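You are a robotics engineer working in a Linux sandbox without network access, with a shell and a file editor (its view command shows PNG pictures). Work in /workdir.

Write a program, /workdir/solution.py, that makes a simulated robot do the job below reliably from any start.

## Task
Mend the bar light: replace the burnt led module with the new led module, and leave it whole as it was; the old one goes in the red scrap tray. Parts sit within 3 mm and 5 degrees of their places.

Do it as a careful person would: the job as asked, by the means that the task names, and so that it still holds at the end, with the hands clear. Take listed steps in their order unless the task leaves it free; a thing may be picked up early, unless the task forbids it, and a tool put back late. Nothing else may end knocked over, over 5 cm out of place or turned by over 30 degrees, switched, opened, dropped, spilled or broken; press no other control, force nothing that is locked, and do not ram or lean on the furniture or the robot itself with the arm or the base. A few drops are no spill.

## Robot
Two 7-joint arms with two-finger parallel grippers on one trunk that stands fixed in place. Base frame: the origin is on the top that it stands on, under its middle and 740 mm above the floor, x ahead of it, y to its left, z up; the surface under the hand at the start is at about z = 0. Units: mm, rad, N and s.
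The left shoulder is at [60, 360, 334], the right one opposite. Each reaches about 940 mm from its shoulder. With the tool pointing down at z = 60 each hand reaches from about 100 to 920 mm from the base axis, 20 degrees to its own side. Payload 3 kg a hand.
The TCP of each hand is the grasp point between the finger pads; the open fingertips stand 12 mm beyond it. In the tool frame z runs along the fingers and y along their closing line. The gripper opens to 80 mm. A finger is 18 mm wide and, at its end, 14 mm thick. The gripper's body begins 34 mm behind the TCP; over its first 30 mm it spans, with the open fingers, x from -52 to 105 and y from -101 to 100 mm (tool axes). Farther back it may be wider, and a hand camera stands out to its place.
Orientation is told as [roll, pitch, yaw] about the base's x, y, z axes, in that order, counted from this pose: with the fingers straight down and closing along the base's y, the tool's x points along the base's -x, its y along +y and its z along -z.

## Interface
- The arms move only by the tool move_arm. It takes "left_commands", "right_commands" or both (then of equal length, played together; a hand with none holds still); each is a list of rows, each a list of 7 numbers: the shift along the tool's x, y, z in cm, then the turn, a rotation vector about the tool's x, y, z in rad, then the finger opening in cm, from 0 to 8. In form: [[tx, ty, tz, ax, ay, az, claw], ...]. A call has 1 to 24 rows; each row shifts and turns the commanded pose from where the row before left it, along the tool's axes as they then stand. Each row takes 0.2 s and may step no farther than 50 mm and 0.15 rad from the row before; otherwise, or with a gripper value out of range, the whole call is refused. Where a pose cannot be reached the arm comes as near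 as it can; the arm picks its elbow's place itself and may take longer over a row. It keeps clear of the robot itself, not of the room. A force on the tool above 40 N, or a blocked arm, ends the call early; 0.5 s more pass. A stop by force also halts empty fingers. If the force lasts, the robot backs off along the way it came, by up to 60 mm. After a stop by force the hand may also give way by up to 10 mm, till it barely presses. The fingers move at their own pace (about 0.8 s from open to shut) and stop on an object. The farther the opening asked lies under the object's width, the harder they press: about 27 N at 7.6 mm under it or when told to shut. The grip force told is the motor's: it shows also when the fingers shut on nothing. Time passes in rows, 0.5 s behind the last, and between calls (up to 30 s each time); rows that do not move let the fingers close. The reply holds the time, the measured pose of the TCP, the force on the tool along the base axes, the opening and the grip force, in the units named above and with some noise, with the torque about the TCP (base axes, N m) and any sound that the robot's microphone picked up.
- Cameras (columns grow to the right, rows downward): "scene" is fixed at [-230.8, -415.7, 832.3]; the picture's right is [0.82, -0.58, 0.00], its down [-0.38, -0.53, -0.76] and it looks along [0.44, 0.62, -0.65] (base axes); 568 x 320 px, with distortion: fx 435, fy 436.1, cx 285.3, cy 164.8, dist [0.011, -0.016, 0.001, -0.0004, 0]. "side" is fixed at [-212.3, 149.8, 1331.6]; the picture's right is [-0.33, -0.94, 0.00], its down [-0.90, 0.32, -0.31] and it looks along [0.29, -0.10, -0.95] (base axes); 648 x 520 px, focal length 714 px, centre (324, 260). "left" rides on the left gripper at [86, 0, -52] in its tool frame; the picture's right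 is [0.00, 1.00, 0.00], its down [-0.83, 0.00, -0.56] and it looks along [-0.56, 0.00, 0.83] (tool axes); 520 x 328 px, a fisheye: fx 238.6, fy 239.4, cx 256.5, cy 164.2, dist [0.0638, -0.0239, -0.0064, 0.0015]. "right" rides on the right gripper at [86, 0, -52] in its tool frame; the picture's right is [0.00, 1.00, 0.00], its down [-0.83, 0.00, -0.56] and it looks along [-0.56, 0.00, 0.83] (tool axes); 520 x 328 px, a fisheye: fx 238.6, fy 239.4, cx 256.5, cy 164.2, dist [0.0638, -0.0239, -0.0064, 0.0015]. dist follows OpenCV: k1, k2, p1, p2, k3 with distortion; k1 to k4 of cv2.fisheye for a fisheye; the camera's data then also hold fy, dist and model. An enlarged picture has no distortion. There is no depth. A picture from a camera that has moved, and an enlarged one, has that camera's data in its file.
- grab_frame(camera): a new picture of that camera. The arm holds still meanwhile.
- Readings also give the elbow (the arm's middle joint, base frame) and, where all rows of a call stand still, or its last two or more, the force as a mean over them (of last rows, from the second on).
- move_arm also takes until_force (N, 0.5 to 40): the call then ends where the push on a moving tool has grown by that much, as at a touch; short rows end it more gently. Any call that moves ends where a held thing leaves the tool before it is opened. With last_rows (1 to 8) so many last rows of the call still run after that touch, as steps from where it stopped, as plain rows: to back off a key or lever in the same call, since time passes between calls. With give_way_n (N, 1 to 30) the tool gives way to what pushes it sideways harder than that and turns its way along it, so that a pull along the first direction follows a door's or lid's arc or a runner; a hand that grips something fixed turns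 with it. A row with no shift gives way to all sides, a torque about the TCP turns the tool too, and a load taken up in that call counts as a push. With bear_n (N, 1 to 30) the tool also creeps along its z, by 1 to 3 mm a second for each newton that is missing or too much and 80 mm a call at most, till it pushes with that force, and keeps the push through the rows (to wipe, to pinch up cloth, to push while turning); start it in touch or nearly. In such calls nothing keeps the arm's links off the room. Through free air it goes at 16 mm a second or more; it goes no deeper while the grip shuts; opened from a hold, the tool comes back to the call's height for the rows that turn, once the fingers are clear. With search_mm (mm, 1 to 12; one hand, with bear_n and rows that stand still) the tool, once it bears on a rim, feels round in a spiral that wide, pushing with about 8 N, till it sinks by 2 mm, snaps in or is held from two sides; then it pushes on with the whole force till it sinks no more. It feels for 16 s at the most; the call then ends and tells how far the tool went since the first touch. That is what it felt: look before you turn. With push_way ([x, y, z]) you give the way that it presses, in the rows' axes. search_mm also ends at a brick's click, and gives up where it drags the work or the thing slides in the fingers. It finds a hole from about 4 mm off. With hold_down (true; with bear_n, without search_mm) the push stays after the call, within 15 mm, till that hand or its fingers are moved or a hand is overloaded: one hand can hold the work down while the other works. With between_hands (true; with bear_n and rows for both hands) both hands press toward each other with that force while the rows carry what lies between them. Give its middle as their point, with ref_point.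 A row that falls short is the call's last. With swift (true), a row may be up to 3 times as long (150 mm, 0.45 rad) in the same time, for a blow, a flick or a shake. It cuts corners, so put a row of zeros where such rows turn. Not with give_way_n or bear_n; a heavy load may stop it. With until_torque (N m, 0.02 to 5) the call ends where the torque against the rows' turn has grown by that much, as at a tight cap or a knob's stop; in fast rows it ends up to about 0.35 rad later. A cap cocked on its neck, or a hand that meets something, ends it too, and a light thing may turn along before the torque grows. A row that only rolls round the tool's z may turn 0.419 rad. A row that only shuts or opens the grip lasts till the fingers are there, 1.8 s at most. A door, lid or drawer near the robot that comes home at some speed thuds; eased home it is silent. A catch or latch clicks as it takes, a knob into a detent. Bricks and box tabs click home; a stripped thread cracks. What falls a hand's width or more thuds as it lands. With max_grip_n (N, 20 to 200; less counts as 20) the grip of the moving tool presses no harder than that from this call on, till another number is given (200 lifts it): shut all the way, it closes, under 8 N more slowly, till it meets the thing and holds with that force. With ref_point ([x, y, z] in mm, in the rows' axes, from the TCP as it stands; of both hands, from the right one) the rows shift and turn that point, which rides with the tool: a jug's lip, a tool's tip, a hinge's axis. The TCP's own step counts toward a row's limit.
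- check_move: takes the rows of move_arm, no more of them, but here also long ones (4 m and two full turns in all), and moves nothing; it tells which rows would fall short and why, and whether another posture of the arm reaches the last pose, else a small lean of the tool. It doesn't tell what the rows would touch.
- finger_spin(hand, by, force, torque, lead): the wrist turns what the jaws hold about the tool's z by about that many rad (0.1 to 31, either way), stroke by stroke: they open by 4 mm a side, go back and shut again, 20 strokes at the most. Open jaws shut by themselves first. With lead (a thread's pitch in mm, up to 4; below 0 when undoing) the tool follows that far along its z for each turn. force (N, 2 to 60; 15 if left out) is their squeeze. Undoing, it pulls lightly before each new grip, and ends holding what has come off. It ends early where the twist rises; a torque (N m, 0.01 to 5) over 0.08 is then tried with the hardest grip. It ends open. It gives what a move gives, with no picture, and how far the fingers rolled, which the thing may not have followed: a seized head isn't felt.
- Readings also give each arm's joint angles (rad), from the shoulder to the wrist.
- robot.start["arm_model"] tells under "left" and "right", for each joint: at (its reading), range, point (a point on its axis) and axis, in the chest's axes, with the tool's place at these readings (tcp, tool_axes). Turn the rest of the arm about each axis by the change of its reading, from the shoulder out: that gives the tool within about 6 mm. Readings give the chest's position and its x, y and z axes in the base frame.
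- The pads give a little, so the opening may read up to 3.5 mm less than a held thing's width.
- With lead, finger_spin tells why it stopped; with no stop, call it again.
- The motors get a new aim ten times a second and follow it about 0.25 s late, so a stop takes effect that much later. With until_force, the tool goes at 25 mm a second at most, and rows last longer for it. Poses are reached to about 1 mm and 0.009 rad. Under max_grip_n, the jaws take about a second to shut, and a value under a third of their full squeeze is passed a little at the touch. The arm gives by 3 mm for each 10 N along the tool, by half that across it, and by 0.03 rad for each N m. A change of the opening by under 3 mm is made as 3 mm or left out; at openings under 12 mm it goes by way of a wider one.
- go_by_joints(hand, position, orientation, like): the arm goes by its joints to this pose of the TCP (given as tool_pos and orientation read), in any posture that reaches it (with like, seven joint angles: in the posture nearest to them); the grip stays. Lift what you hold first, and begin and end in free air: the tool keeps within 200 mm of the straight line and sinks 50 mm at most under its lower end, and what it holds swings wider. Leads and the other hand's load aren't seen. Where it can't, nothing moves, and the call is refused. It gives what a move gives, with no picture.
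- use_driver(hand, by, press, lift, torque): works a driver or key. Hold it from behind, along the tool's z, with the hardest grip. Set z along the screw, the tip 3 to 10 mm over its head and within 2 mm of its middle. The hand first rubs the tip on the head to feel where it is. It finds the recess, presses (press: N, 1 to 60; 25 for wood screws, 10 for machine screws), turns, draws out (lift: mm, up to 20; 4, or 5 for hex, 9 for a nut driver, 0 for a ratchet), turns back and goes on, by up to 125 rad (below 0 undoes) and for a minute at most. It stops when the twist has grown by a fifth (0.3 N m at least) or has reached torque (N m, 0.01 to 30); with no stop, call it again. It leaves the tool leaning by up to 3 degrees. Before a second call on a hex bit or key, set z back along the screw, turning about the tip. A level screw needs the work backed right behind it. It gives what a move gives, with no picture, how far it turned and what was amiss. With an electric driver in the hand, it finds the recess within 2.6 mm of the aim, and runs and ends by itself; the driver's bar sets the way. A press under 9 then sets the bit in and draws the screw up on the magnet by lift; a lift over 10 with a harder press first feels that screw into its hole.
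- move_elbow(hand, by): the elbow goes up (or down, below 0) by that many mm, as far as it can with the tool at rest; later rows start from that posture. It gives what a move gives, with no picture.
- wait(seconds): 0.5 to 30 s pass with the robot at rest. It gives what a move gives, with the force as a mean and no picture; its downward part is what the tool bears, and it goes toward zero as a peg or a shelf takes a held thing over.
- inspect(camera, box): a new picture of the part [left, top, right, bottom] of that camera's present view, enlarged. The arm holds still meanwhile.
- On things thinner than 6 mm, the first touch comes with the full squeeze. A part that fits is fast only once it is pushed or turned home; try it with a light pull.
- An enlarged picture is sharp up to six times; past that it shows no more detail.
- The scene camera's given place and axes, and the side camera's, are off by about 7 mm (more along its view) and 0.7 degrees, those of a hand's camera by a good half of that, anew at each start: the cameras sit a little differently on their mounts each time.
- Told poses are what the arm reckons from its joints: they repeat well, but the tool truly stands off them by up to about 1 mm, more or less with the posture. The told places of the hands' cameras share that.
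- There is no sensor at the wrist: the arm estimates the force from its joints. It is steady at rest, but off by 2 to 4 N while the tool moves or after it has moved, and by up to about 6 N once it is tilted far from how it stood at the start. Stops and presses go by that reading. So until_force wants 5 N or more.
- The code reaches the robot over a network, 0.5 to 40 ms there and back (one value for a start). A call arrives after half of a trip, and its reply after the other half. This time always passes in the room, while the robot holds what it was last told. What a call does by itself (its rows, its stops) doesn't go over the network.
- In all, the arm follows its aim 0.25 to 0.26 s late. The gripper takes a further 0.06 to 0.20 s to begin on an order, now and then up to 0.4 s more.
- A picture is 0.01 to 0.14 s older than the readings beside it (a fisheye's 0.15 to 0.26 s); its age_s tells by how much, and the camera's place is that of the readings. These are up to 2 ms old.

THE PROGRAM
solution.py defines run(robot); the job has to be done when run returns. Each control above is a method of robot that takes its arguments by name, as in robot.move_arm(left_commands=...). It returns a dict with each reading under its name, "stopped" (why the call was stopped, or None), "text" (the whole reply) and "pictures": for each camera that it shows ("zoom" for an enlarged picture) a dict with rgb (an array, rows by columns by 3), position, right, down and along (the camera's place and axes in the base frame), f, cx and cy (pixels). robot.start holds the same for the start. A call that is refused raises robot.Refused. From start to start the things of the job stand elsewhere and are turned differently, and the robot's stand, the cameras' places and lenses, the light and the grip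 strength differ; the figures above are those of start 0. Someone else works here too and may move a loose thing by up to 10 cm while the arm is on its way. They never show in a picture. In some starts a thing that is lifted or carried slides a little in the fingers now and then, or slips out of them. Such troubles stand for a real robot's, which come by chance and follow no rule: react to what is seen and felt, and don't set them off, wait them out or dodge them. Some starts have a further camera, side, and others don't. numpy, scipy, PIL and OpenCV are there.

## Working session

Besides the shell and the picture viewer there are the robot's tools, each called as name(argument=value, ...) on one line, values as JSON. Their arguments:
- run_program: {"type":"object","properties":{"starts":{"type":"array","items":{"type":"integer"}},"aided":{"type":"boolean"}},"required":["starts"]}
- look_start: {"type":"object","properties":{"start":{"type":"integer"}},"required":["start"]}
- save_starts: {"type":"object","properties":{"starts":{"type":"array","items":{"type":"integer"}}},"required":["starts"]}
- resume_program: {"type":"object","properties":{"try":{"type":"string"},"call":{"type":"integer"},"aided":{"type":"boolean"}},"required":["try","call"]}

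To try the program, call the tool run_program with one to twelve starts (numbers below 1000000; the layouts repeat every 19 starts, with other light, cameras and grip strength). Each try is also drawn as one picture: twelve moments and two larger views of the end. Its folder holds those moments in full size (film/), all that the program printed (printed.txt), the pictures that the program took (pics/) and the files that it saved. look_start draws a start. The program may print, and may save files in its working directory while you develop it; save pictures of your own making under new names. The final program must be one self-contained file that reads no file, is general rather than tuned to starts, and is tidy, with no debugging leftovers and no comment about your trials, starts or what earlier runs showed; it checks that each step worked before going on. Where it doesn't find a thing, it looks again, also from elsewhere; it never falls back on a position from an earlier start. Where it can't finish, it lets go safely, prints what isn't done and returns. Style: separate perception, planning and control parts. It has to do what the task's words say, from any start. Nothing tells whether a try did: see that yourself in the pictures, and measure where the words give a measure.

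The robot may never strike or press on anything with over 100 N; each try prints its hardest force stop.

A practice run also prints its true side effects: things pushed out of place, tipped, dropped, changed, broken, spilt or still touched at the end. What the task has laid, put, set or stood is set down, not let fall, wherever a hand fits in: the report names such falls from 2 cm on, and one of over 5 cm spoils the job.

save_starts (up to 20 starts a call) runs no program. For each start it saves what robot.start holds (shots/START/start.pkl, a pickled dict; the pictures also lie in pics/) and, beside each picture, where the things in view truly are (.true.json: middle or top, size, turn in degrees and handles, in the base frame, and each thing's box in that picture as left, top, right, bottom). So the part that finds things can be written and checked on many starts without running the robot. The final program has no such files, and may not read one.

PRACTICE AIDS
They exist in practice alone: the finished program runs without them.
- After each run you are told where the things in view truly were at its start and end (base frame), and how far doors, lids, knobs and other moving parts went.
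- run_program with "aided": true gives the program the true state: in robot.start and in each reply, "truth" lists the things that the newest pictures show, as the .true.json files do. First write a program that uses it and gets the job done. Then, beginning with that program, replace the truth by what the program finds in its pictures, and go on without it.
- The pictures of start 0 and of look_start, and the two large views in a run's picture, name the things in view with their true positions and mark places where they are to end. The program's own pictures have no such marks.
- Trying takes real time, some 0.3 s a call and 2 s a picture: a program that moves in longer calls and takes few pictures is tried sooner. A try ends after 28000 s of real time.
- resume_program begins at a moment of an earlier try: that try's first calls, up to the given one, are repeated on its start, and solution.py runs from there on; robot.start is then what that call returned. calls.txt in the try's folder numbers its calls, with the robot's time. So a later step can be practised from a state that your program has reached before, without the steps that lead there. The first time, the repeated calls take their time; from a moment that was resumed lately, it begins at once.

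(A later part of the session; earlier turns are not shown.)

```bash
cd /workdir && ls && cat build.sh && cat g2.sh && cat fk.sh && wc -l src/*.py fake.py fake2.py
```

```text
build.sh
e1.py
explib.py
fake.py
fake2.py
fk.sh
g2.sh
lg.sh
maps
mm.py
montage.py
pics
pp.sh
rel.py
runs
shots
solution.py
src
src_bak3
src_bak4
src_bak5
src_bak6
src_bak7
start0
tools_list.py
v
vt.py
#!/bin/bash
# build.sh stub|dev|final [extra file]
cd /workdir/src
case $1 in
 stub) cat a_model.py b_vision.py stub_vision.py c_plan.py d_control.py e_task.py dev.py $2 > ../solution.py;;
 dev) cat a_model.py b_vision.py c_plan.py d_control.py e_task.py dev.py $2 > ../solution.py;;
 final) cat a_model.py b_vision.py c_plan.py d_control.py e_task.py > ../solution.py;;
esac
python3 -c "import ast;ast.parse(open('/workdir/solution.py').read())" && wc -l ../solution.py
#!/bin/bash
# g2.sh seeds... (split over two processes)
A=(); B=(); i=0; for s in "$@"; do if (( i++ % 2 )); then A+=($s); else B+=($s); fi; done
(KEEP=1 timeout 570 python3 fake2.py ${A[@]} > /tmp/g1.txt 2>&1 & KEEP=1 timeout 570 python3 fake2.py ${B[@]} > /tmp/g2.txt 2>&1; wait)
cat /tmp/g1.txt /tmp/g2.txt | grep -oE "=====.*|UNDONE: \[.{0,16}|neither.*|.*Error.*|TUG.*" | uniq -c | tr -s ' ' | tr '\n' '|' | sed 's/ 1 =====/\n=/g; s/neither arm could move the//g; s/ 1 TUG/TUG/g; s/ 1 UNDONE: \[\]/OK/g'; echo; cat /tmp/g1.txt /tmp/g2.txt | grep -c MOVED
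#!/bin/bash
python3 fake.py "$@" 2>&1 | sed -E 's/#[0-9]+ pick //; s/ module//; s/end //; s/\/0\.0;/;/; s/ \{.*//; s/ checks.*real/ real/; s/left/L/; s/right/R/' | tr '\n' '|' | sed 's/=====/\n=/g' | cut -c1-${W:-520}; echo
   204 src/a_model.py
   605 src/b_vision.py
   639 src/c_plan.py
   209 src/d_control.py
    80 src/dev.py
   512 src/e_task.py
    74 src/stub_vision.py
    25 src/x_drop.py
    12 src/x_elbow.py
    15 src/x_hand.py
    25 src/x_map.py
    32 src/x_park.py
    24 src/x_tug.py
    75 fake.py
    24 fake2.py
  2555 total
```

```bash
cd /workdir && cat fake.py && cat fake2.py
```

```text
"""Offline kinematic stand-in for the robot: checks planner logic on saved or random layouts."""
import sys, json, glob, pickle, math, time, numpy as np
from scipy.spatial.transform import Rotation as Rot
src=''.join(open(f'/workdir/src/{f}.py').read() for f in ('a_model','b_vision','stub_vision','c_plan','d_control','e_task','dev'))
G={}; exec(compile(src,'solution.py','exec'),G); globals().update({k:G[k] for k in ('frame_at','FINGERS_DOWN','inverse','apply','yaw_of')})
def layout(s):
    th={}
    for f in glob.glob(f'shots/{s}/pics/*.true.json'):
        for t in json.load(open(f))['things']: th[t['name']]=t
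    H=th['bar light housing']; sc=th['scrap']; m=th['led module']; L=th['leaflet']
    return dict(H=(*H['centre'][:2],H['yaw']),T=(*sc.get('top',sc.get('centre'))[:2],sc['yaw']),M=(*m['centre'][:2],m['yaw']),L=(*L['centre'][:2],L['yaw']))
def random_layout(seed):
    rng=np.random.default_rng(seed); U=rng.uniform; sg=G['side_gaps']; pg=G['point_gaps']
    while True:
        lay=dict(H=(U(115,295),U(-110,255),-90+rng.normal()*28),M=(U(95,285),U(100,375),U(-122,-50)),L=(U(378,488),U(-100,155),U(-104,-76)))
        lay['T']=(230,rng.choice([-190,-240,-290,-290,-340,-390]),-90) if U()<.6 else (U(120,230),U(-200,-40),U(-180,180))
        B={k:np.array([lay[k][0],lay[k][1],math.radians(lay[k][2]),*h]) for k,h in dict(H=(119,22),M=(28,13),T=(70,50),L=(210,96.5)).items()}
        ks=list(B)
        if min(sg(B[a],B[b]) for i,a in enumerate(ks) for b in ks[i+1:])<25: continue
        if min(pg(B[k],p)-r for k in 'HMT' for p,r in (((0,0),85),((60,360),112),((60,-360),112)))<0: continue
        return {k:tuple(round(float(x)) for x in v) for k,v in lay.items()}
def bare_map(seed,lay):
    if seed<19: return np.load(f'/workdir/maps/{seed}.npy')
    rng=np.random.default_rng(seed+1); X,Y=np.meshgrid(G['MAP_X'],G['MAP_Y'],indexing='ij'); pg=G['point_gaps']
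    bare=np.ones(X.shape,bool)
    for c,r in (((0,0),50),((45,360),88),((45,-360),88)): bare&=np.hypot(X-c[0],Y-c[1])>r
    bare&=~((X<50)&(abs(abs(Y)-360)<85))
    bare&=~((X>425)&(Y<-rng.uniform(190,400)))&~((X>440)&(Y>rng.uniform(260,450)))
    for k,h in dict(H=(100,16),M=(26,10),T=(70,50),L=(210,96.5)).items():
        bare&=pg(np.array([lay[k][0],lay[k][1],math.radians(lay[k][2]),*h]),(X,Y))>0
    return bare
class Fake:
    class Refused(Exception): pass
    def __init__(s,seed,lay,slot):
        s.start=pickle.load(open(f'shots/{seed}/start.pkl','rb')); s.start.pop('pictures')
        P=lambda k,z=0: frame_at(lay[k][0],lay[k][1],z,math.radians(lay[k][2]))
        H=P('H')
        s.th=[['bar light housing',H,(238,44,52)],['glare frame',H@frame_at(z=16),(186,44,18)],['end clip',H@frame_at(103,0,44),(32,44,15)],['end clip',H@frame_at(-103,0,44),(32,44,15)],
              ['burnt led module',H@frame_at(60*slot,0,16),(56,26,10)],['led module',P('M',12),(56,26,10)],['red scrap tray',P('T'),(140,100,30)],['leaflet',P('L'),(420,193,265)]]
        s.tool={h:frame_at(*s.start[h+'_tool_pos'])@FINGERS_DOWN for h in('left','right')}; s.open={'left':80,'right':80}; s.held={'left':[],'right':[]}; s.t=0
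    def reply(s,text=''):
        r=dict(t=round(s.t,1),stopped=None,text=text)
        for h,T in s.tool.items():
            r[h+'_tool_pos']=np.round(T[:3,3],1).tolist(); r[h+'_orientation']=np.round(Rot.from_matrix((T@FINGERS_DOWN)[:3,:3]).as_euler('xyz'),4).tolist(); r[h+'_opening']=s.open[h]; r[h+'_joint angles']=[0]*7
        return r
    def check_move(s,**k): return dict(text='ok')
    def go_by_joints(s,**k): return s.reply()
    def move_arm(s,left_commands=None,right_commands=None,**k):
        h='left' if left_commands else 'right'; T0=s.tool[h].copy()
        for r in left_commands or right_commands:
            assert np.linalg.norm(r[:3])<=5 and np.linalg.norm(r[3:6])<=0.15, r
            D=np.eye(4); D[:3,3]=np.array(r[:3])*10; D[:3,:3]=Rot.from_rotvec(r[3:6]).as_matrix(); s.tool[h]=s.tool[h]@D; s.t+=.2
            if r[6]==0 and s.tool[h][2,3]>70: s.open[h]=0
            elif r[6]==0 and not s.held[h] and s.open[h]>0:
                T=s.tool[h]; H=s.th[0]
                c=[t for t in s.th[1:6] if (abs(apply(inverse(t[1]),T[:3,3])-[0,0,15])<[t[2][0]/2,9,4]).all()]
                if c and c[0] is s.th[1] and s.th[2][1][2,3]>40: c=[]
                c=c[:1] if c else [H]+[t for t in s.th[1:6] if abs(apply(inverse(H[1]),t[1][:3,3])[1])<3 and t[1][2,3]>14]
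                s.held[h]=[(t,inverse(T)@t[1]) for t in c]; t=c[0]; s.open[h]=t[2][1] if abs(t[1][:3,1]@T[:3,1])>.7 else t[2][0]
            elif r[6]>0:
                for t,_ in s.held[h]: t[1][2,3]=min((0,4,16,44),key=lambda z:abs(z-t[1][2,3]))
                s.held[h]=[]; s.open[h]=r[6]*10
            for t,ih in s.held[h]: t[1]=s.tool[h]@ih
        rows=left_commands or right_commands
        if k.get('bear_n') and not k.get('search_mm'):
            t=min(s.th[1:6],key=lambda t:np.linalg.norm(np.maximum(0,abs(apply(inverse(t[1]),T0[:3,3])[:2])-np.array(t[2][:2])/2))); d=(s.tool[h]-T0)[:2,3]*.93
            t[1]=frame_at(*d)@t[1]; print('TUG',t[0],d.round())
        return s.reply('heard: snap' if k.get('until_force')==30 else 'heard: pop' if len(rows)==4 and .03<abs(rows[1][5])<.08 and abs(rows[1][2])<.06 and s.held[h] else '')
    def grab_frame(s,camera):
        return dict(stopped=None,text='',pictures={},truth=[dict(name=n,centre=np.round(apply(P,[0,0,z[2]/2]),2).tolist(),size=z,yaw=math.degrees(yaw_of(P)),tilt=0) for n,P,z in s.th])
if __name__=='__main__':
    import os
    for a in sys.argv[1:]:
        seed,slot=map(int,(a+':0').split(':')[:2]); lay=layout(seed) if seed<19 else random_layout(seed); slot=slot if seed<19 else seed%3-1; f=Fake(seed%19,lay,slot); print('=====',a,lay)
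        B=bare_map(seed,lay); G['Mat'].__init__=lambda m,b: m.__dict__.update(bench=b,bare=B); os.chdir('/tmp'); G['run'](f); os.chdir('/workdir')
"""fake with a disturbance before each first pick of a loose part"""
import sys,os
args=sys.argv[1:]; sys.argv=sys.argv[:1]
exec(open('/workdir/fake.py').read().split("if __name__")[0])
grip0=G['Job'].grip
for a in args:
    seed=int(a); L=seed%19; lay=layout(L); f=Fake(L,lay,seed%3-1); rng=np.random.default_rng(seed); done=set(); B=bare_map(L,lay)
    sg=G['side_gaps']; pg=G['point_gaps']
    def sl(t,P=None):
        P=t[1] if P is None else P
        return np.array([P[0,3],P[1,3],yaw_of(P),t[2][0]/2,t[2][1]/2])
    def grip(job,arm,part,grasp):
        if not part.seated and part.pose[2,3]<3 and part is not job.bench.housing and id(part) not in done:
            done.add(id(part))
            t=min(f.th[1:6],key=lambda t:np.linalg.norm(t[1][:3,3]-part.pose[:3,3]))
            for _ in range(200):
                d,h=rng.uniform(50,100),rng.uniform(0,6.28)
                P=frame_at(d*math.cos(h),d*math.sin(h))@t[1]@frame_at(yaw=rng.uniform(-.3,.3)); me=sl(t,P)
                if sg(me,np.array([*lay['M'][:2],math.radians(lay['M'][2]),26,10]))>10 and min(sg(me,sl(o)) for o in f.th if o is not t)>10 and min(pg(me,p)-r for p,r in (((0,0),75),((60,360),105),((60,-360),105)))>0 and 60<P[0,3]<410:
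                    t[1]=P; print('MOVED',part.label,P[:2,3].round(),round(math.degrees(yaw_of(P)))); break
        return grip0(job,arm,part,grasp)
    G['Job'].grip=grip
    print('=====',a); G['Mat'].__init__=lambda m,b: m.__dict__.update(bench=b,bare=B); os.chdir('/tmp'); G['run'](f); os.chdir('/workdir'); sys.stdout.flush()
    if f.start and os.environ.get('KEEP'): pickle.dump([(t[0],t[1],t[2]) for t in f.th],open(f'/tmp/end{a}.pkl','wb'))
```

```bash
cd /workdir && cat src/e_task.py
```

```text
# ======================================================================
# The job
# ======================================================================

SAFE_HEIGHT = 400.0
CLEAR_HEIGHT = 110.0    # the hand and its load pass over all the things of the job
PARKED_JOINTS = [0.0, -0.5, -0.9, 2.2, -0.4, 1.3, 0.1]
GUARD_FORCE = 10.0
SNAP_FORCE = 30.0
TUG_FORCE = 7.0
GRIP_TOLERANCE = 1.8    # lower down the fingertips would also catch what the part lies on
SEAT_TOLERANCE = 3.0    # a part that misses its pins or peg stays 6 mm high or more
GROUND_TOLERANCE = 9.0
DISPLACED = 8.0
REGRIPS = (4.0, -1.5, 5.5, 3.0)
SEARCH_RADIUS = 4.0
PLACING_TRIES = 5
MAX_STEPS = 40
MAX_BUMPS = 4
MAX_IMPASSES = 7


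class Job:

    def __init__(self, robot):
        self.arms = [Arm(robot, "right"), Arm(robot, "left")]
        self.bench = Bench()
        mat = Mat(self.bench)
        self.eyes = Eyes(robot, self.bench, mat)
        self.planner = Planner(self.bench, mat, self.arms)
        self.working = None
        self.surveyed = False
        self.dragged = np.zeros(2)
        self.impasses = Counter()       # of each (part, kind of goal)

    # ---- getting about

    def go(self, arm, goal, then=(), settle=0):
        arm.lift_elbow()
        path = self.planner.route(arm, goal, then)
        if path is None:
            raise Unreachable(f"the {arm.name} arm finds no way to {np.round(goal[:3])}")
        arm.follow(path, settle=settle)

    def rise(self, arm):
        if arm.stance[2] < CLEAR_HEIGHT:
            with suppress(Unreachable):
                self.go(arm, raised(arm.stance, CLEAR_HEIGHT - arm.stance[2]))

    def withdraw(self, arm):
        """Out to the side; an arm that has tied itself up is first straightened above the mat."""
        aside = np.array([300, arm.side * 760, SAFE_HEIGHT, arm.side * 0.8, 0])
        with suppress(Unreachable):
            return self.go(arm, aside)
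        self.planner.forget_refusals()
        self.rise(arm)
        if arm.stance[2] > CLEAR_HEIGHT - 1:
            arm.take_posture(arm.plain_joints)
            self.planner.forget_refusals()
        self.go(arm, aside)

    def park(self, arm):
        """The shoulder is turned so that it leaves the other arm most room."""
        self.withdraw(arm)
        if abs(arm.joints[0] - PARKED_JOINTS[0]) > 0.3 or arm.contorted:
            arm.take_posture(PARKED_JOINTS)

    def engage(self, arm):
        """Only one arm is over the mat at a time."""
        if self.working is not arm:
            self.park(self.working)
        self.working = arm

    def views_from(self, arm, stances):
        """Pictures from those of the stances that the arm gets to."""
        for stance in stances:
            try:
                self.go(arm, stance, settle=2)
            except Unreachable:
                continue
            yield self.eyes.look(arm)

    # ---- finding things

    def survey(self):
        """Finds the things of the job, and how each camera sits on its hand."""
        bench, seen = self.bench, []
        if self.working is None:
            for arm in self.arms:
                arm.follow([raised(arm.stance, SAFE_HEIGHT - arm.stance[2])])
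            self.working = self.arms[-1]
        for arm in self.arms:
            self.engage(arm)
            views = list(self.views_from(arm, self.planner.survey_stances(arm)[:2]))
            for thing in (bench.leaflet, bench.housing):
                if not (views and self.eyes.locate(thing, views)) and thing.pose is None:
                    self.hunt(thing)
            seen = views + self.calibrate(arm) + seen
        self.eyes.locate(bench.leaflet, seen)
        for thing in (bench.tray, bench.spare):
            if not self.eyes.locate_among(thing, seen):
                self.hunt(thing)
        self.surveyed = True

    def calibrate(self, arm):
        for _ in range(3):
            self.engage(arm)
            views = list(self.views_from(arm, self.planner.calibration_stances(arm)))
            if views and self.eyes.calibrate(arm, views):
                return views
            self.hunt(self.bench.housing)
        raise Trouble(f"the {arm.name} camera could not be calibrated")

    def hunt(self, thing):
        """Looks for a thing: first round its last place, then over the whole mat, with either arm."""
        first, thing.lost = self.working, True
        self.rise(first)
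        for arm in [first] if first.held else sorted(self.arms, key=lambda arm: arm is not first):
            self.engage(arm)
            stances = self.planner.survey_stances(arm)
            if thing.pose is not None:
                stances = self.planner.lookouts(arm, thing.pose[:3, 3], 170, 3) + stances
            for view in self.views_from(arm, stances):
                if self.eyes.locate(thing, [view]):
                    if thing in self.bench.parts:
                        self.tell_height(arm, thing, view)
                    return
        raise Trouble(f"the {thing.label} was not found")

    def tell_height(self, arm, part, view):
        """A second view from another side shows what the part lies on."""
        for second in islice(self.views_from(arm, self.planner.lookouts(arm, part.pose[:3, 3], 130, 2)[::-1]), 1):
            self.eyes.locate(part, [view, second])

    def sight(self, thing, views):
        """Adds one view to the other till a thing is well measured; it must be where it was believed to be."""
        believed, showing = thing.pose, []
        for view in views:
            fit = self.eyes.locate(thing, showing + [view])
            if fit:
                showing.append(view)
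                if fit.doubt[:2].max() < 0.5 or drift(believed, thing.pose) > DISPLACED:
                    break
        if not showing:
            self.hunt(thing)
        if not showing or drift(believed, thing.pose) > DISPLACED:
            raise Trouble(f"the {thing.label} was not where it had been")

    def find_burnt(self):
        bench = self.bench
        for arm in sorted(self.arms, key=lambda arm: arm is not self.working):
            self.engage(arm)
            for view in self.views_from(arm, self.planner.lookouts(arm, bench.housing.pose[:3, 3], 130, 4)):
                slot = self.eyes.burnt_slot(view) if self.eyes.locate(bench.housing, [view]) else None
                if slot is not None:
                    bench.burnt.seat = bench.spare.seat = module_seat(slot)
                    bench.move(bench.housing, bench.housing.pose)
                    return
        bench.housing.lost = True
        raise Trouble("the burnt module was not made out")

    def listen(self, arm):
        """The clip at the fingers snaps as it latches, and pops as it comes free."""
        clip = min(self.bench.clips, key=lambda clip: (not clip.carried) * math.dist(clip.pose[:3, 3], arm.tool[:3, 3]))
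        for sound in re.findall("snap|pop", arm.heard()):
            clip.latched = sound == "snap"

    # ---- taking a part

    def grip(self, arm, part, grasp):
        """Closes the fingers on the part, by a last look from just above it; gives their stance."""
        self.engage(arm)
        if arm.contorted:
            self.park(arm)
        if abs(arm.claw - grasp.opening) > 1:
            arm.set_claw(grasp.opening)
        target = self.planner.stance_for(arm, part.pose, grasp.in_hand)
        self.go(arm, raised(target, grasp.hover), then=[target], settle=2)
        self.sight(self.bench.housing if part.seated else part, [self.eyes.look(arm)])
        target = self.planner.stance_for(arm, part.pose, grasp.in_hand)
        arm.follow([raised(target, grasp.hover - 4)], settle=1)
        if not arm.lower(target[2], GUARD_FORCE):
            arm.true_up()
        if abs(arm.tool[2, 3] - target[2]) < GRIP_TOLERANCE:
            arm.close()
            self.listen(arm)
            if abs(arm.opening - grasp.span + 1) < 3:
                return target
        self.back_off(arm, grasp)
        self.planner.failures[arm, grasp] += 1
        (self.bench.housing if part.seated else part).lost = True
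        raise Trouble(f"the fingers did not get hold of the {part.label}")

    def back_off(self, arm, grasp):
        if arm.claw != grasp.opening:
            arm.set_claw(grasp.opening)
        arm.follow([raised(arm.stance, grasp.hover)], step=7, settle=2)
        self.listen(arm)

    def regrip(self, arm, grasp, stance):
        arm.set_claw(grasp.opening)
        arm.follow([stance], step=2, settle=1, free=False)
        arm.close()
        self.listen(arm)

    def twist(self, arm, clip):
        start = arm.stance
        for turn in (0.02, 0.035):
            if clip.latched:
                arm.follow([start + [0, 0, 0.5, turn, 0], start + [0, 0, 1.0, -turn, 0], raised(start, 1.5)],
                           settle=1, free=False)
                self.listen(arm)

    def unlatch(self, arm, clip, grasp, target):
        """A straight pull would lift the whole light; a slight twist frees the clip, at one height of grip or another."""
        self.twist(arm, clip)
        if not clip.latched:
            return
        for height in REGRIPS:
            self.regrip(arm, grasp, raised(target, height))
            self.twist(arm, clip)
            if not clip.latched:
                return self.regrip(arm, grasp, target)
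        self.back_off(arm, grasp)
        self.planner.failures[arm, grasp] += 1
        raise Trouble("the end clip does not come off")

    def pick(self, arm, part, grasp):
        target = self.grip(arm, part, grasp)
        was_latched = part.latched
        if was_latched:
            self.unlatch(arm, part, grasp, target)
        arm.hold(part, grasp)
        arm.follow([raised(target, 14)], step=3.5, free=False)
        arm.follow([raised(target, self.planner.hover_for(arm, target))], step=10, settle=2)
        view = self.eyes.look(arm)
        self.eyes.measure_hold(arm, view)
        if was_latched and self.eyes.misses_light(view):
            self.put_back(arm, target)
            raise Trouble("the light did not stay where it stood as the clip was lifted")

    def put_back(self, arm, stance):
        part, grasp = arm.held, arm.grasp
        arm.lower(stance[2], GUARD_FORCE)
        arm.release()
        part.seated = self.bench.housing.lost = True
        self.planner.failures[arm, grasp] += 1
        self.back_off(arm, grasp)

    def tug(self, part):
        """Draws a part out of a place that is too tight for the open fingers."""
        for arm, target, shift in islice(self.planner.tugs(part), 4):
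            self.engage(arm)
            arm.set_claw(0.0, max_grip_n=GENTLE_GRIP)
            try:
                self.go(arm, raised(target, HOVER), then=[target, target + shift], settle=2)
            except Unreachable:
                continue
            self.sight(part, [self.eyes.look(arm)])
            part.lost = True
            if not arm.lower(target[2] + 2, GUARD_FORCE) or arm.stance[2] < target[2] + 5:
                arm.wipe(shift, TUG_FORCE)
                part.pose = frame_at(*(arm.stance - target)[:2]) @ part.pose
            return arm.follow([raised(arm.stance, HOVER)], step=7, settle=1)

    def make_room(self):
        """Slides the light a little if it stands too near the robot for the hands to get at all of it."""
        housing = self.bench.housing
        shift = self.planner.better_shift(self.dragged)
        for arm, handle, grasp in () if shift is None else self.planner.drags(shift):
            try:
                target = self.grip(arm, handle, grasp)
            except Unreachable:
                continue
            try:
                arm.follow([target + shift], step=3.0, free=False)
            finally:
                self.dragged += (arm.stance - target)[:2]
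                self.bench.move(housing, frame_at(*(arm.stance - target)[:2]) @ housing.pose)
                self.back_off(arm, grasp)
            return self.sight(housing, [self.eyes.look(arm)])

    # ---- setting a part down

    def approach(self, arm, goal, pose):
        """Brings the held part over its goal, by a last look at both; gives the goal's pose as now seen."""
        planner, part = self.planner, arm.held
        anchor = {SEAT: self.bench.housing, SCRAP: self.bench.tray}.get(goal.kind)
        target = planner.stance_for(arm, pose, arm.in_hand)
        stances = planner.peeks(arm, target) if goal.kind == SEAT else [raised(target, planner.hover_for(arm, target))]
        measured = []

        def views():
            for view in self.views_from(arm, stances):
                measured.append(self.eyes.measure_hold(arm, view))
                yield view
            if not measured:
                raise Unreachable(f"the {arm.name} arm does not reach the place for the {part.label}")

        if anchor is None:
            next(views())
            return pose
        offset, looks = inverse(anchor.pose) @ pose, views()
        self.sight(anchor, looks)
        while goal.kind == SEAT and not any(measured) and next(looks, None):
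            pass
        return anchor.pose @ offset

    def set_down(self, arm, target, seating):
        """Lowers the held part; if it catches on the way into its seat, the hand feels for the way in."""
        self.go(arm, raised(target, self.planner.hover_for(arm, target)), then=[target], settle=1)
        highest = target[2] + (SEAT_TOLERANCE if seating else GROUND_TOLERANCE)
        arm.lower(target[2] + (-0.5 if seating else 0.7), GUARD_FORCE)
        if seating and arm.stance[2] > highest:
            arm.lower(target[2] - 0.5, GUARD_FORCE)
        if seating and arm.stance[2] > highest:
            arm.feel_in(GUARD_FORCE, SEARCH_RADIUS)
        if arm.stance[2] > highest:
            arm.follow([raised(arm.stance, 20)], step=5)
            raise Missed(f"the {arm.held.label} came to rest too high")

    def latch(self, arm, height):
        """Presses the held clip home; since the arm gives, it aims below the seat."""
        clip, target = arm.held, raised(arm.stance, height - arm.stance[2])
        for depth in (5.0, 7.0, 9.0, 11.0):
            stopped = not clip.latched and arm.lower(target[2] - depth, SNAP_FORCE, step=1.0)
            self.listen(arm)
            if stopped or clip.latched:
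                break
        arm.follow([raised(target, -1.0)], step=2, free=False)
        self.listen(arm)
        if not clip.latched:
            arm.follow([raised(target, HOVER)], step=4)
            raise Trouble("the end clip did not snap in")

    def place(self, arm, goal):
        planner, part, grasp = self.planner, arm.held, arm.grasp
        places = planner.places(arm, part, goal, grasp, arm.in_hand, arm.stance)
        if not places:
            return False
        pose = places[0][1]
        try:
            pose = self.approach(arm, goal, pose)
            target = planner.stance_for(arm, pose, arm.in_hand)
            self.set_down(arm, target, goal.kind == SEAT)
        except Trouble as trouble:
            if arm.held and (isinstance(trouble, Unreachable) or goal.kind == ASIDE):
                planner.refusals[arm].append(planner.stance_for(arm, pose, arm.in_hand))
            raise
        if goal.kind == SEAT and part.shape is CLIP:
            self.latch(arm, target[2])
        arm.release()
        part.pose, part.seated = pose, goal.kind == SEAT
        self.back_off(arm, grasp)
        self.confirm(arm, part)
        return True

    def confirm(self, arm, part):
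        """Sees that the part lies where it was put; if not, it counts as lost."""
        bench = self.bench
        if not part.seated:
            part.lost = not self.eyes.locate(part, [self.eyes.look(arm)])
        elif not self.seen_in_seat(arm, part):
            part.seated, part.lost, bench.housing.lost = part.latched, not part.latched, True
            raise Trouble(f"the {part.label} is not seen in its seat")

    def seen_in_seat(self, arm, part):
        lookouts = self.planner.lookouts(arm, part.pose[:3, 3], 130, 2)
        return any(self.eyes.locate(self.bench.housing, [view]) and self.eyes.in_seat(part, [view])
                   for view in chain([self.eyes.look(arm)], self.views_from(arm, lookouts)))

    def deliver(self, arm, goal):
        """Tries the goal several times; tells whether the part got there."""
        misses = 0
        for _ in range(PLACING_TRIES):
            try:
                return self.place(arm, goal)
            except Trouble as trouble:
                if arm.held is None or isinstance(trouble, Bumped):
                    raise
                print("Once more:", trouble)
                misses += isinstance(trouble, Missed)
            if misses == 2 and goal.kind == SEAT and arm.held.shape is CLIP:
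                arm.in_hand = arm.in_hand @ frame_at(yaw=math.pi)     # its hidden hole must be at its other end
                misses = 0
        return False

    def put_away(self, arm):
        """Frees the hand of a part that did not get to its goal."""
        part = arm.held
        self.planner.failures[arm, arm.grasp] += 1
        if not self.deliver(arm, Goal(ASIDE)):
            self.planner.forget_refusals()
            raise Trouble(f"there is no place to put the {part.label} down")
        part.lost = True

    # ---- the order of the work

    def next_move(self):
        """The part to be moved next and its goal, or None when all is done."""
        bench = self.bench
        in_the_way = [] if bench.cover.seated and bench.spare.seated else bench.clips + [bench.cover] * (not bench.spare.seated)
        for part in in_the_way:
            if bench.on_light(part):
                return part, Goal(ASIDE)
        if bench.burnt.seat is None:
            self.find_burnt()
        if not bench.in_tray(bench.burnt):
            return bench.burnt, Goal(SCRAP)
        for part in (bench.spare, bench.cover, *bench.clips):
            if not bench.fixed(part):
                return part, Goal(SEAT)
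        return None

    def transfer(self, part, goal):
        """Moves the part to its goal, or at least on its way; tells whether there was a way to try."""
        tried = False
        for arm, grasp, stage in self.planner.transfers(part, goal, self.working):
            tried = True
            try:
                self.pick(arm, part, grasp)
            except Unreachable:
                if arm.held is None:
                    self.planner.refusals[arm].append(self.planner.stance_for(arm, part.pose, grasp.in_hand))
                    continue
            if self.deliver(arm, stage) and stage is goal:
                self.planner.forget_refusals()
            break
        return tried

    def clear_the_way(self, part):
        """With no way to move the part, the arms start afresh, its surroundings are eased and it is looked at anew."""
        self.park(self.working)
        self.planner.forget_refusals()
        self.planner.urgency += 1
        part.lost = not part.seated
        eased = any(self.transfer(neighbour, Goal(ASIDE)) for neighbour in self.planner.neighbours(part))
        if not eased and self.planner.urgency > 1 and self.bench.support(part) is None:
            self.tug(part)
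        raise Trouble(f"neither arm could move the {part.label}")

    def step(self):
        """Does the next thing that is to be done; tells whether the job is finished."""
        if not self.surveyed:
            self.survey()
        if self.working.held:
            self.put_away(self.working)
        for thing in self.bench.loose:
            if thing.lost:
                self.hunt(thing)
        move = self.next_move()
        if move is None:
            return True
        part, goal = move
        self.planner.urgency = self.impasses[part, goal.kind]
        self.make_room()
        if all(clip.seated for clip in self.bench.clips) and not self.bench.spare.seated:
            self.planner.keep_ground_for_cover()
        if not self.transfer(part, goal):
            self.impasses[part, goal.kind] += 1
            self.clear_the_way(part)
        return False

    def mend(self):
        bumps = 0
        for _ in range(MAX_STEPS):
            try:
                if bumps == MAX_BUMPS or MAX_IMPASSES in self.impasses.values() or self.step():
                    return
            except Bumped as trouble:
                print("Setback:", trouble)
                bumps += 1
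                for thing in self.bench.loose:
                    thing.lost = thing.pose is not None
            except Trouble as trouble:
                print("Setback:", trouble)

    def leave(self):
        """Sets down whatever is still held and takes the hand away."""
        arm = self.working
        if arm is None:
            return
        with suppress(Trouble):
            if arm.held:
                self.put_away(arm)
        with suppress(Trouble):
            if arm.held:
                arm.lower(arm.grasp.shape.grip_height, GUARD_FORCE)
                arm.release()
        with suppress(Trouble):
            self.rise(arm)
            self.planner.forget_refusals()
            self.withdraw(arm)

    def left_undone(self):
        bench = self.bench
        undone = [] if bench.in_tray(bench.burnt) else ["the burnt module is not in the scrap tray"]
        return undone + [f"the {part.label} is not fitted" for part in (bench.spare, bench.cover, *bench.clips)
                         if not bench.fixed(part)]


def run(robot):
    job = Job(robot)
    try:
        job.mend()
        job.leave()
    except robot.Refused as refusal:
        print("The robot refused a call:", refusal)
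    undone = job.left_undone()
    print("Not done: " + "; ".join(undone) if undone else "The bar light is mended.")
```

```bash
cd /workdir && cat src/d_control.py src/dev.py
```

```text
# ======================================================================
# Control
# ======================================================================

MAX_ROWS = 24
FREE_STEP = 40.0        # mm a row with empty fingers
CARRY_STEP = 25.0
TURN_STEP = 0.14
LONG_WAY = 400.0
GENTLE_GRIP = 20
FULL_GRIP = 200


class Arm:
    """One arm: keeps track of the commanded pose and turns stances into rows."""

    def __init__(self, robot, name):
        self.robot, self.name = robot, name
        self.side = 1 if name == "left" else -1
        self.shoulder = np.array(robot.start["arm_model"][name]["point"][0][:2], float)
        self.sounds = ""
        self.held = None        # the Thing in the fingers
        self.grasp = None
        self.in_hand = None     # its pose in the tool's frame
        self.held_width = None
        self._read(robot.start)
        self.claw = min(80.0, self.opening)
        self.aim = self.tool.copy()
        self.stance = stance_of(self.tool)

    def _read(self, reply):
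        roll, pitch, yaw = reply[self.name + "_orientation"]
        self.tool = frame_at(*reply[self.name + "_tool_pos"], yaw, pitch, roll) @ FINGERS_DOWN
        self.opening = reply[self.name + "_opening"]
        self.joints = reply[self.name + "_joint angles"]
        self.stop = reply["stopped"] or ""
        self.sounds += " ".join(line for line in reply["text"].splitlines() if line.startswith("heard"))

    def _rows(self, stances):
        rows, last = [], self.aim
        for stance in stances:
            pose = tool_frame(stance)
            step = inverse(last) @ pose
            turn = Rotation.from_matrix(step[:3, :3]).as_rotvec()
            rows.append([*(step[:3, 3] / 10).tolist(), *turn.tolist(), self.claw / 10])
            last = pose
        return rows

    def _pieces(self, path, step, turn_step):
        stances, last = [], self.stance
        for goal in path:
            change = goal - last
            count = max(1, math.ceil(np.linalg.norm(change[:3]) / step),
                        math.ceil(np.linalg.norm(change[3:]) / turn_step))
            stances += [last + change * (i + 1) / count for i in range(count)]
            last = goal
        return stances

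    def _take_measured_pose(self):
        stance = stance_of(self.tool)
        stance[3] = self.stance[3] + wrap(stance[3] - self.stance[3])
        self.aim, self.stance = self.tool.copy(), stance

    def _send(self, stances, **options):
        """Plays the stances; tells whether the arm got through them."""
        reply = self.robot.move_arm(**{self.name + "_commands": self._rows(stances)}, **options)
        self._read(reply)
        first, last = self.stance, stances[-1]
        if reply["stopped"] is None and "out of reach" not in reply["text"]:
            self.aim, self.stance = tool_frame(last), last
            return True
        if np.allclose(first[[0, 1, 3, 4]], last[[0, 1, 3, 4]]) and "out of reach" not in reply["text"]:
            self.stance = raised(last, self.tool[2, 3] - last[2])
            self.aim = tool_frame(self.stance)
        else:
            turned = np.array([first[3]] + [s[3] for s in stances])
            nearest = np.argmin(abs(wrap(turned - stance_of(self.tool)[3])))
            self.stance = np.array([*first[:3], turned[nearest], 0.0])
            self._take_measured_pose()
        return False

    def _check_hold(self):
        """A part that has slipped out is lost from there, and the fingers let go of whatever they caught."""
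        if self.held is not None and ("left the tool" in self.stop or self.opening < self.held_width - 4):
            part = self.held
            part.pose, part.lost = self.tool @ self.in_hand, True
            self.release()
            raise Slipped(f"the {part.label} slipped out of the fingers")

    def _trim_aim(self):
        """In free air the measured pose corrects what is believed to be commanded; small errors are mostly friction."""
        error = inverse(self.aim) @ self.tool
        trim = np.eye(4)
        trim[:3, :3] = Rotation.from_rotvec(0.2 * Rotation.from_matrix(error[:3, :3]).as_rotvec()).as_matrix()
        trim[:3, 3] = error[:3, 3] * (1 - 0.8 / max(1.0, np.linalg.norm(error[:3, 3])))
        self.aim = self.aim @ trim

    def refused_stances(self, path):
        """Asks the robot about a path; gives the stances on it that it would not get to."""
        coarseness = 1.0
        while len(stances := self._pieces(path, 40 * coarseness, 0.3 * coarseness)) > MAX_ROWS:
            coarseness *= 1.3
            if coarseness > 8:
                return [path[len(path) // 2]]
        try:
            text = self.robot.check_move(**{self.name + "_commands": self._rows(stances)})["text"]
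        except self.robot.Refused:
            return [path[len(path) // 2]]
        short = re.search(r"would fall short: row (\d+)", text)
        if short is None:
            return []
        return [stances[int(short[1]) - 1]] + stances[-1:] * ("no clear posture" in text)

    @property
    def contorted(self):
        """With the upper arm or the wrist turned over, the arm soon comes to the ends of its joints."""
        return max(abs(self.joints[2]), abs(self.joints[4])) > 1.8

    @property
    def plain_joints(self):
        """About the joint angles for the present stance with the elbow upright."""
        heading = math.atan2(*(self.stance[:2] - self.shoulder)[::-1])
        return [-self.side * heading, 0.0, 0.0, 2.6, 0.0, 0.6, self.side * (self.stance[3] - heading)]

    def take_posture(self, joints):
        """Swings the elbow round while the tool ends where it is; keeps the old posture if it can't."""
        x, y, z, yaw, pitch = self.stance.tolist()
        try:
            self._read(self.robot.go_by_joints(hand=self.name, position=[x, y, z],
                                               orientation=[0.0, pitch, wrap(yaw)], like=joints))
        except self.robot.Refused:
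            return
        if self.stop:
            self._take_measured_pose()
            raise Bumped(f"the {self.name} arm was stopped as it changed its posture")
        self.aim = tool_frame(self.stance)

    def lift_elbow(self):
        """An elbow that has sagged sideways would turn the arm over as the hand comes near its base."""
        if self.joints[1] > 0.25 and 0.55 < abs(self.joints[2]) < 1.3:
            with suppress(self.robot.Refused):
                self._read(self.robot.move_elbow(hand=self.name, by=150))

    def follow(self, path, step=None, settle=0, free=True):
        """Goes along the stances of a path; a long one has a halt before its end, to take up the drift."""
        step = step or (CARRY_STEP if self.held else FREE_STEP)
        stances = self._pieces(path, step, TURN_STEP)
        halt = len(stances) - 4 if math.dist(self.stance[:3], path[-1][:3]) > LONG_WAY else 0
        for leg in (stances[:halt], stances[halt:] + stances[-1:] * settle):
            for start in range(0, len(leg), MAX_ROWS):
                arrived = self._send(leg[start:start + MAX_ROWS])
                self._check_hold()
                if not arrived:
                    raise (Bumped if self.stop else Unreachable)(f"the {self.name} arm was stopped on its way")
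            if leg and free:
                self._trim_aim()

    def lower(self, height, force, step=2.0):
        """Sinks to that height or until it bears on something; tells whether it touched."""
        stances = self._pieces([raised(self.stance, height - self.stance[2])], step, TURN_STEP)
        for start in range(0, len(stances), MAX_ROWS):
            arrived = self._send(stances[start:start + MAX_ROWS], until_force=force)
            self._check_hold()
            if not arrived:
                return True
        return False

    def true_up(self):
        """Corrects the tool's height if it has stopped off its stance."""
        if abs(self.tool[2, 3] - self.stance[2]) > 1.1:
            self._trim_aim()
            self._send([self.stance] * 2)

    def feel_in(self, force, radius):
        """Bears the held part straight down and feels round till it sinks."""
        rows = {self.name + "_commands": [[0.0] * 6 + [self.claw / 10]] * 2}
        self._read(self.robot.move_arm(**rows, bear_n=force, search_mm=radius, push_way=(-self.tool[2, :3]).tolist()))
        self._take_measured_pose()
        self._check_hold()

    def wipe(self, shift, force):
        """Bears down with that force while it moves sideways."""
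        rows = self._rows([self.stance] * 5 + self._pieces([self.stance + shift], 5.0, TURN_STEP))
        self._read(self.robot.move_arm(**{self.name + "_commands": rows}, bear_n=force))
        self._take_measured_pose()

    def set_claw(self, opening, **options):
        self.claw = opening
        self._send([self.stance] * 2, **options)

    def close(self):
        """Meets the part gently, then holds it with the full grip."""
        self.set_claw(0.0, max_grip_n=GENTLE_GRIP)
        self.set_claw(0.0, max_grip_n=FULL_GRIP)

    def hold(self, part, grasp):
        self.held, self.grasp, self.in_hand, self.held_width = part, grasp, grasp.in_hand, self.opening
        part.seated, part.carried = False, True

    def release(self):
        self.held.carried = False
        self.held = self.in_hand = None
        self.set_claw(self.grasp.opening)

    def heard(self):
        sounds, self.sounds = self.sounds, ""
        return sounds


# ---------------------------------------------------------------- dev hooks
import pickle, sys, time, traceback


class Spy:
    """Wraps the robot: logs calls, records pictures with the state."""
    def __init__(self, robot):
        self._r = robot; self.start = robot.start; self.Refused = robot.Refused
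        self.job = None; self.shots = []; self.log = []; self.n = 0; self.seen = {}; self.t = 0; self.checks = 0; self.failed = 0; self.last = robot.start
    def state(self):
        b = self.job.bench
        names = dict(housing=b.housing, clip0=b.clips[0], clip1=b.clips[1], cover=b.cover, burnt=b.burnt, spare=b.spare, rest=b.rest, tray=b.tray, leaflet=b.leaflet)
        st = {k: dict(pose=v.pose, seat=v.seat, seated=v.seated, lost=v.lost) for k, v in names.items()}
        arm = self.job.working
        st["held"] = next((k for k, v in names.items() if arm is not None and v is arm.held), None)
        st["in_hand"] = None if arm is None else arm.in_hand
        return st
    def __getattr__(self, name):
        f = getattr(self._r, name)
        def call(**kw):
            if self.n > 700 or self.failed > 150: raise SystemError("too long")
            r = f(**kw); self.n += 1
            stack = "/".join(fr.name for fr in traceback.extract_stack()[:-1] if fr.name not in ("_run_module_as_main", "_run_code", "MAIN", "views_from", "look_from", "transfer", "deliver", "step", "<module>", "run", "_send", "mend", "call", "<genexpr>", "<listcomp>", "wrapped"))[-70:]
            self.t = r.get("t", self.t)
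            if name == "check_move":
                self.checks += 1
                if "would fall short" in r["text"]: self.failed += 1; self.log.append(f"{self.n} check {stack} {r['text'][:300]!r}")
                return r
            if "left_tool_pos" in r: self.last = r
            h = "left" if "left_commands" in kw or "left" in (kw.get("camera"), kw.get("hand")) else "right"
            heard = [l for l in r["text"].splitlines() if l.startswith("heard")]
            self.log.append(f"{self.n} t={self.t} {name} {h} {stack} pos={r.get(h+'_tool_pos')} o={r.get(h+'_orientation')} F={r.get(h+'_ft_force')} open={r.get(h+'_opening')} j={np.round(r.get(h+'_joint angles') or [], 1).tolist()} {r['stopped'] or ''} {heard or ''} {'OUT OF REACH' if 'out of reach' in r['text'] else ''}")
            if r["stopped"] and "until_force" not in kw: print(f"  #{self.n} STOP {stack[-40:]}: {r['stopped'][:90]}")
            if any("pop" not in l and "snap" not in l for l in heard): print(f"  #{self.n}", heard)
            for cam, p in (r.get("pictures") or {}).items():
                if name in ("grab_frame", "inspect"):
                    p = dict(p); p["png"] = cv2.imencode(".png", p.pop("rgb"))[1]
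                    self.shots.append(dict(n=self.n, cam=kw["camera"], kind=cam, pic=p, stack=stack, truth=r.get("truth"), state=self.state(),
                                           reply={k: v for k, v in self.last.items() if k not in ("pictures", "truth", "text")}))
            if name == "grab_frame" and r.get("truth"):
                self.log.append("      " + "; ".join(f"{t['name'][:9]} {t['centre']} {t['yaw']} {t['tilt']}" for t in r["truth"] if "centre" in t and any(k in t["name"] for k in ("led", "clip", "glare", "opal", "housing", "red", "rest"))))
            return r
        return call


_Job = Job


def run(robot):
    spy = Spy(robot); t0 = time.time()
    job = spy.job = Job(spy)
    for arm in job.arms:
        def feel(*a, _f=arm.feel_in, _arm=arm):
            p = _arm.stance; _f(*a); print(f"  #{spy.n} feel_in", np.round(_arm.stance - p, 1)[:3])
        arm.feel_in = feel
        def trim(_f=arm._trim_aim, _arm=arm):
            e = inverse(_arm.aim) @ _arm.tool; _f()
            spy.log.append(f"      trim {np.round(e[:3, 3], 1).tolist()} {np.round(Rotation.from_matrix(e[:3, :3]).as_rotvec(), 4).tolist()}")
        arm._trim_aim = trim
    for name in ("pick", "place", "hunt"):
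        def wrapped(*a, _f=getattr(job, name), _n=name):
            d = [getattr(x, "label", None) or getattr(x, "name", None) or (x.kind + ("*" if x.taker else "") if hasattr(x, "kind") else f"g{x.shift:.0f}/{x.turn:.1f}/{x.lean}") for x in a if not isinstance(x, tuple)]
            spy.log.append(f"== {_n} {d}")
            if _n != "place": print(f"#{spy.n} {_n}", *d, end="; " if _n == "pick" else "\n")
            else: print(d[1])
            return _f(*a)
        setattr(job, name, wrapped)
    try:
        MAIN(job)
    except Exception:
        traceback.print_exc(file=sys.stdout)
    finally:
        print("calls", spy.n, "checks", spy.checks, "failed", spy.failed, "pics", len(spy.shots), "t", spy.t, "real", round(time.time() - t0), "cpu", round(time.process_time()))
        pickle.dump(spy.shots, open("shots.pkl", "wb")); open("log.txt", "w").write("\n".join(spy.log))


def MAIN(job):
    job.mend(); job.leave(); print("UNDONE:", job.left_undone())
```

```bash
cd /workdir && cat src/a_model.py
```

```text
"""Mend the bar light: swap its burnt LED module for the new one.

The end clips and the cover (glare frame with the diffuser in it) are set
aside, the burnt module goes into the scrap tray, the new one onto the free
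pins, and the light is closed again.  Units: mm, rad, N.
"""
import heapq
import math
import re
from collections import Counter
from contextlib import suppress
from dataclasses import dataclass, replace
from itertools import chain, islice

import cv2
import numpy as np
from scipy.optimize import least_squares
from scipy.spatial.transform import Rotation


class Trouble(Exception):
    """A step did not work; the caller may try it again."""


class Unreachable(Trouble):
    """The arm has no clear way to where it should go."""


class Slipped(Trouble):
    """The held part has left the fingers."""


class Missed(Trouble):
    """The held part did not go down into its place."""


class Bumped(Trouble):
    """The arm was stopped by something on its way."""


# ======================================================================
# Geometry and the parts' dimensions
# ======================================================================

FINGERS_DOWN = np.diag([-1.0, 1.0, -1.0, 1.0])


def wrap(angle, period=2 * math.pi):
    return (angle + period / 2) % period - period / 2


def frame_at(x=0.0, y=0.0, z=0.0, yaw=0.0, pitch=0.0, roll=0.0):
    pose = np.eye(4)
    pose[:3, :3] = Rotation.from_euler("xyz", [roll, pitch, yaw]).as_matrix()
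    pose[:3, 3] = x, y, z
    return pose


def inverse(pose):
    return np.linalg.inv(pose)


def apply(pose, points):
    return np.asarray(points, float) @ pose[:3, :3].T + pose[:3, 3]


def yaw_of(pose):
    return math.atan2(-pose[0, 1], pose[1, 1])


def tool_frame(stance):
    """A stance is the tool's (x, y, z, yaw, pitch)."""
    return frame_at(*stance) @ FINGERS_DOWN


def stance_of(tool):
    upright = tool @ FINGERS_DOWN
    yaw = yaw_of(upright)
    pitch = math.atan2(-upright[2, 0], upright[2, 2])
    return np.array([*tool[:3, 3], yaw, pitch])


def raised(stance, by):
    return stance + np.array([0.0, 0.0, by, 0.0, 0.0])


def drift(pose, other):
    """How far two poses are apart, counting a turn as the way of a point 60 mm out."""
    return np.linalg.norm(pose[:3, 3] - other[:3, 3]) + 60 * abs(wrap(yaw_of(pose) - yaw_of(other)))


@dataclass(frozen=True)
class Shape:
    """A box whose frame lies in the middle of its underside, x along its length."""
    name: str
    length: float
    width: float
    height: float
    grip_height: float = 0.0


HOUSING = Shape("housing", 238, 44, 52, 45.0)
CLIP = Shape("end clip", 32, 44, 15, 14.0)
COVER = Shape("cover", 186, 44, 28, 15.0)
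FRAME = Shape("glare frame", 186, 44, 18, 15.0)
DIFFUSER = Shape("diffuser", 186, 38, 16, 19.5)
MODULE = Shape("led module", 56, 26, 10, 14.0)
TRAY = Shape("scrap tray", 140, 100, 30)
LEAFLET = Shape("leaflet", 420, 193, 265)

BED_TOP = 16.0          # the housing's floor, which carries modules and frame
BLOCK_TOP = 44.0        # its two end blocks, which carry the clips
BLOCK_INNER = 95.0
BLOCK_LENGTH = 24.0
PEG_X = 107.0
CLIP_X = 103.0
SLOT_PITCH = 60.0
DIFFUSER_RISE = 12.0    # the diffuser's underside over the frame's
REST_TOP = 12.0         # the block on which the new module waits
ON_MAT = 6.0            # a part that lies higher lies on something
TRAY_FLOOR = 4.0
TRAY_TAPER = 2.0
LEAFLET_LEAN = 0.505    # the sheet's run per unit of height


@dataclass(eq=False)
class Thing:
    """What is known of one thing on the bench."""
    shape: Shape
    pose: np.ndarray = None
    seat: np.ndarray = None     # its place in the housing's frame
    seated: bool = False
    latched: bool = False       # a clip that has snapped onto its peg
    carried: bool = False
    lost: bool = False          # the pose only tells where it was last
    label: str = ""


def clip_seat(end):
    """A clip's own x points outward, since its hole is off its middle."""
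    return frame_at(end * CLIP_X, 0, BLOCK_TOP, 0 if end > 0 else math.pi)


def module_seat(slot):
    return frame_at(slot * SLOT_PITCH, 0, BED_TOP)


class Bench:
    """The things of the job."""

    def __init__(self):
        self.housing = Thing(HOUSING, label="bar light")
        self.clips = [Thing(CLIP, seat=clip_seat(end), seated=True, latched=True, label="end clip")
                      for end in (1, -1)]
        self.cover = Thing(COVER, seat=frame_at(z=BED_TOP), seated=True, label="cover")
        self.burnt = Thing(MODULE, seated=True, label="burnt module")
        self.spare = Thing(MODULE, label="new module")
        self.rest = Thing(Shape("module rest", 52, 20, REST_TOP))
        self.tray = Thing(TRAY, label="scrap tray")
        self.leaflet = Thing(LEAFLET, label="leaflet")

    @property
    def parts(self):
        return [*self.clips, self.cover, self.burnt, self.spare]

    @property
    def loose(self):
        """The things that may be moved each by itself."""
        return [self.housing, self.tray] + [part for part in self.parts if not part.seated and not part.carried]

    def move(self, thing, pose):
        """Seated parts go with the housing, and the rest is under the new module if that lies so high."""
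        thing.pose, thing.lost = pose, False
        for part in self.parts if thing is self.housing else ():
            if part.seated and part.seat is not None:
                part.pose = pose @ part.seat
        if thing is self.spare and pose[2, 3] == REST_TOP:
            self.rest.pose = pose @ frame_at(z=-REST_TOP)

    def over_tray(self, pose):
        if self.tray.pose is None:
            return False
        x, y, _ = apply(inverse(self.tray.pose), pose[:3, 3])
        return abs(x) < TRAY.length / 2 - 10 and abs(y) < TRAY.width / 2 - 10

    def in_tray(self, part):
        return not part.seated and not part.carried and self.over_tray(part.pose) and part.pose[2, 3] < TRAY_FLOOR + 8

    def over_light(self, pose):
        x, y, _ = apply(inverse(self.housing.pose), pose[:3, 3])
        return abs(x) < HOUSING.length / 2 + 10 and abs(y) < HOUSING.width / 2 + 10

    def on_light(self, part):
        """Whether the part is in its seat or lies anyhow on the housing."""
        return part.seated or (self.over_light(part.pose) and part.pose[2, 3] > ON_MAT)

    def support(self, part):
        """The thing on which the part lies; None for the mat."""
        if self.on_light(part):
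            return self.housing
        return self.rest if part.pose[2, 3] > ON_MAT else None

    def fixed(self, part):
        return part.seated and (part.latched or part.shape is not CLIP)
```

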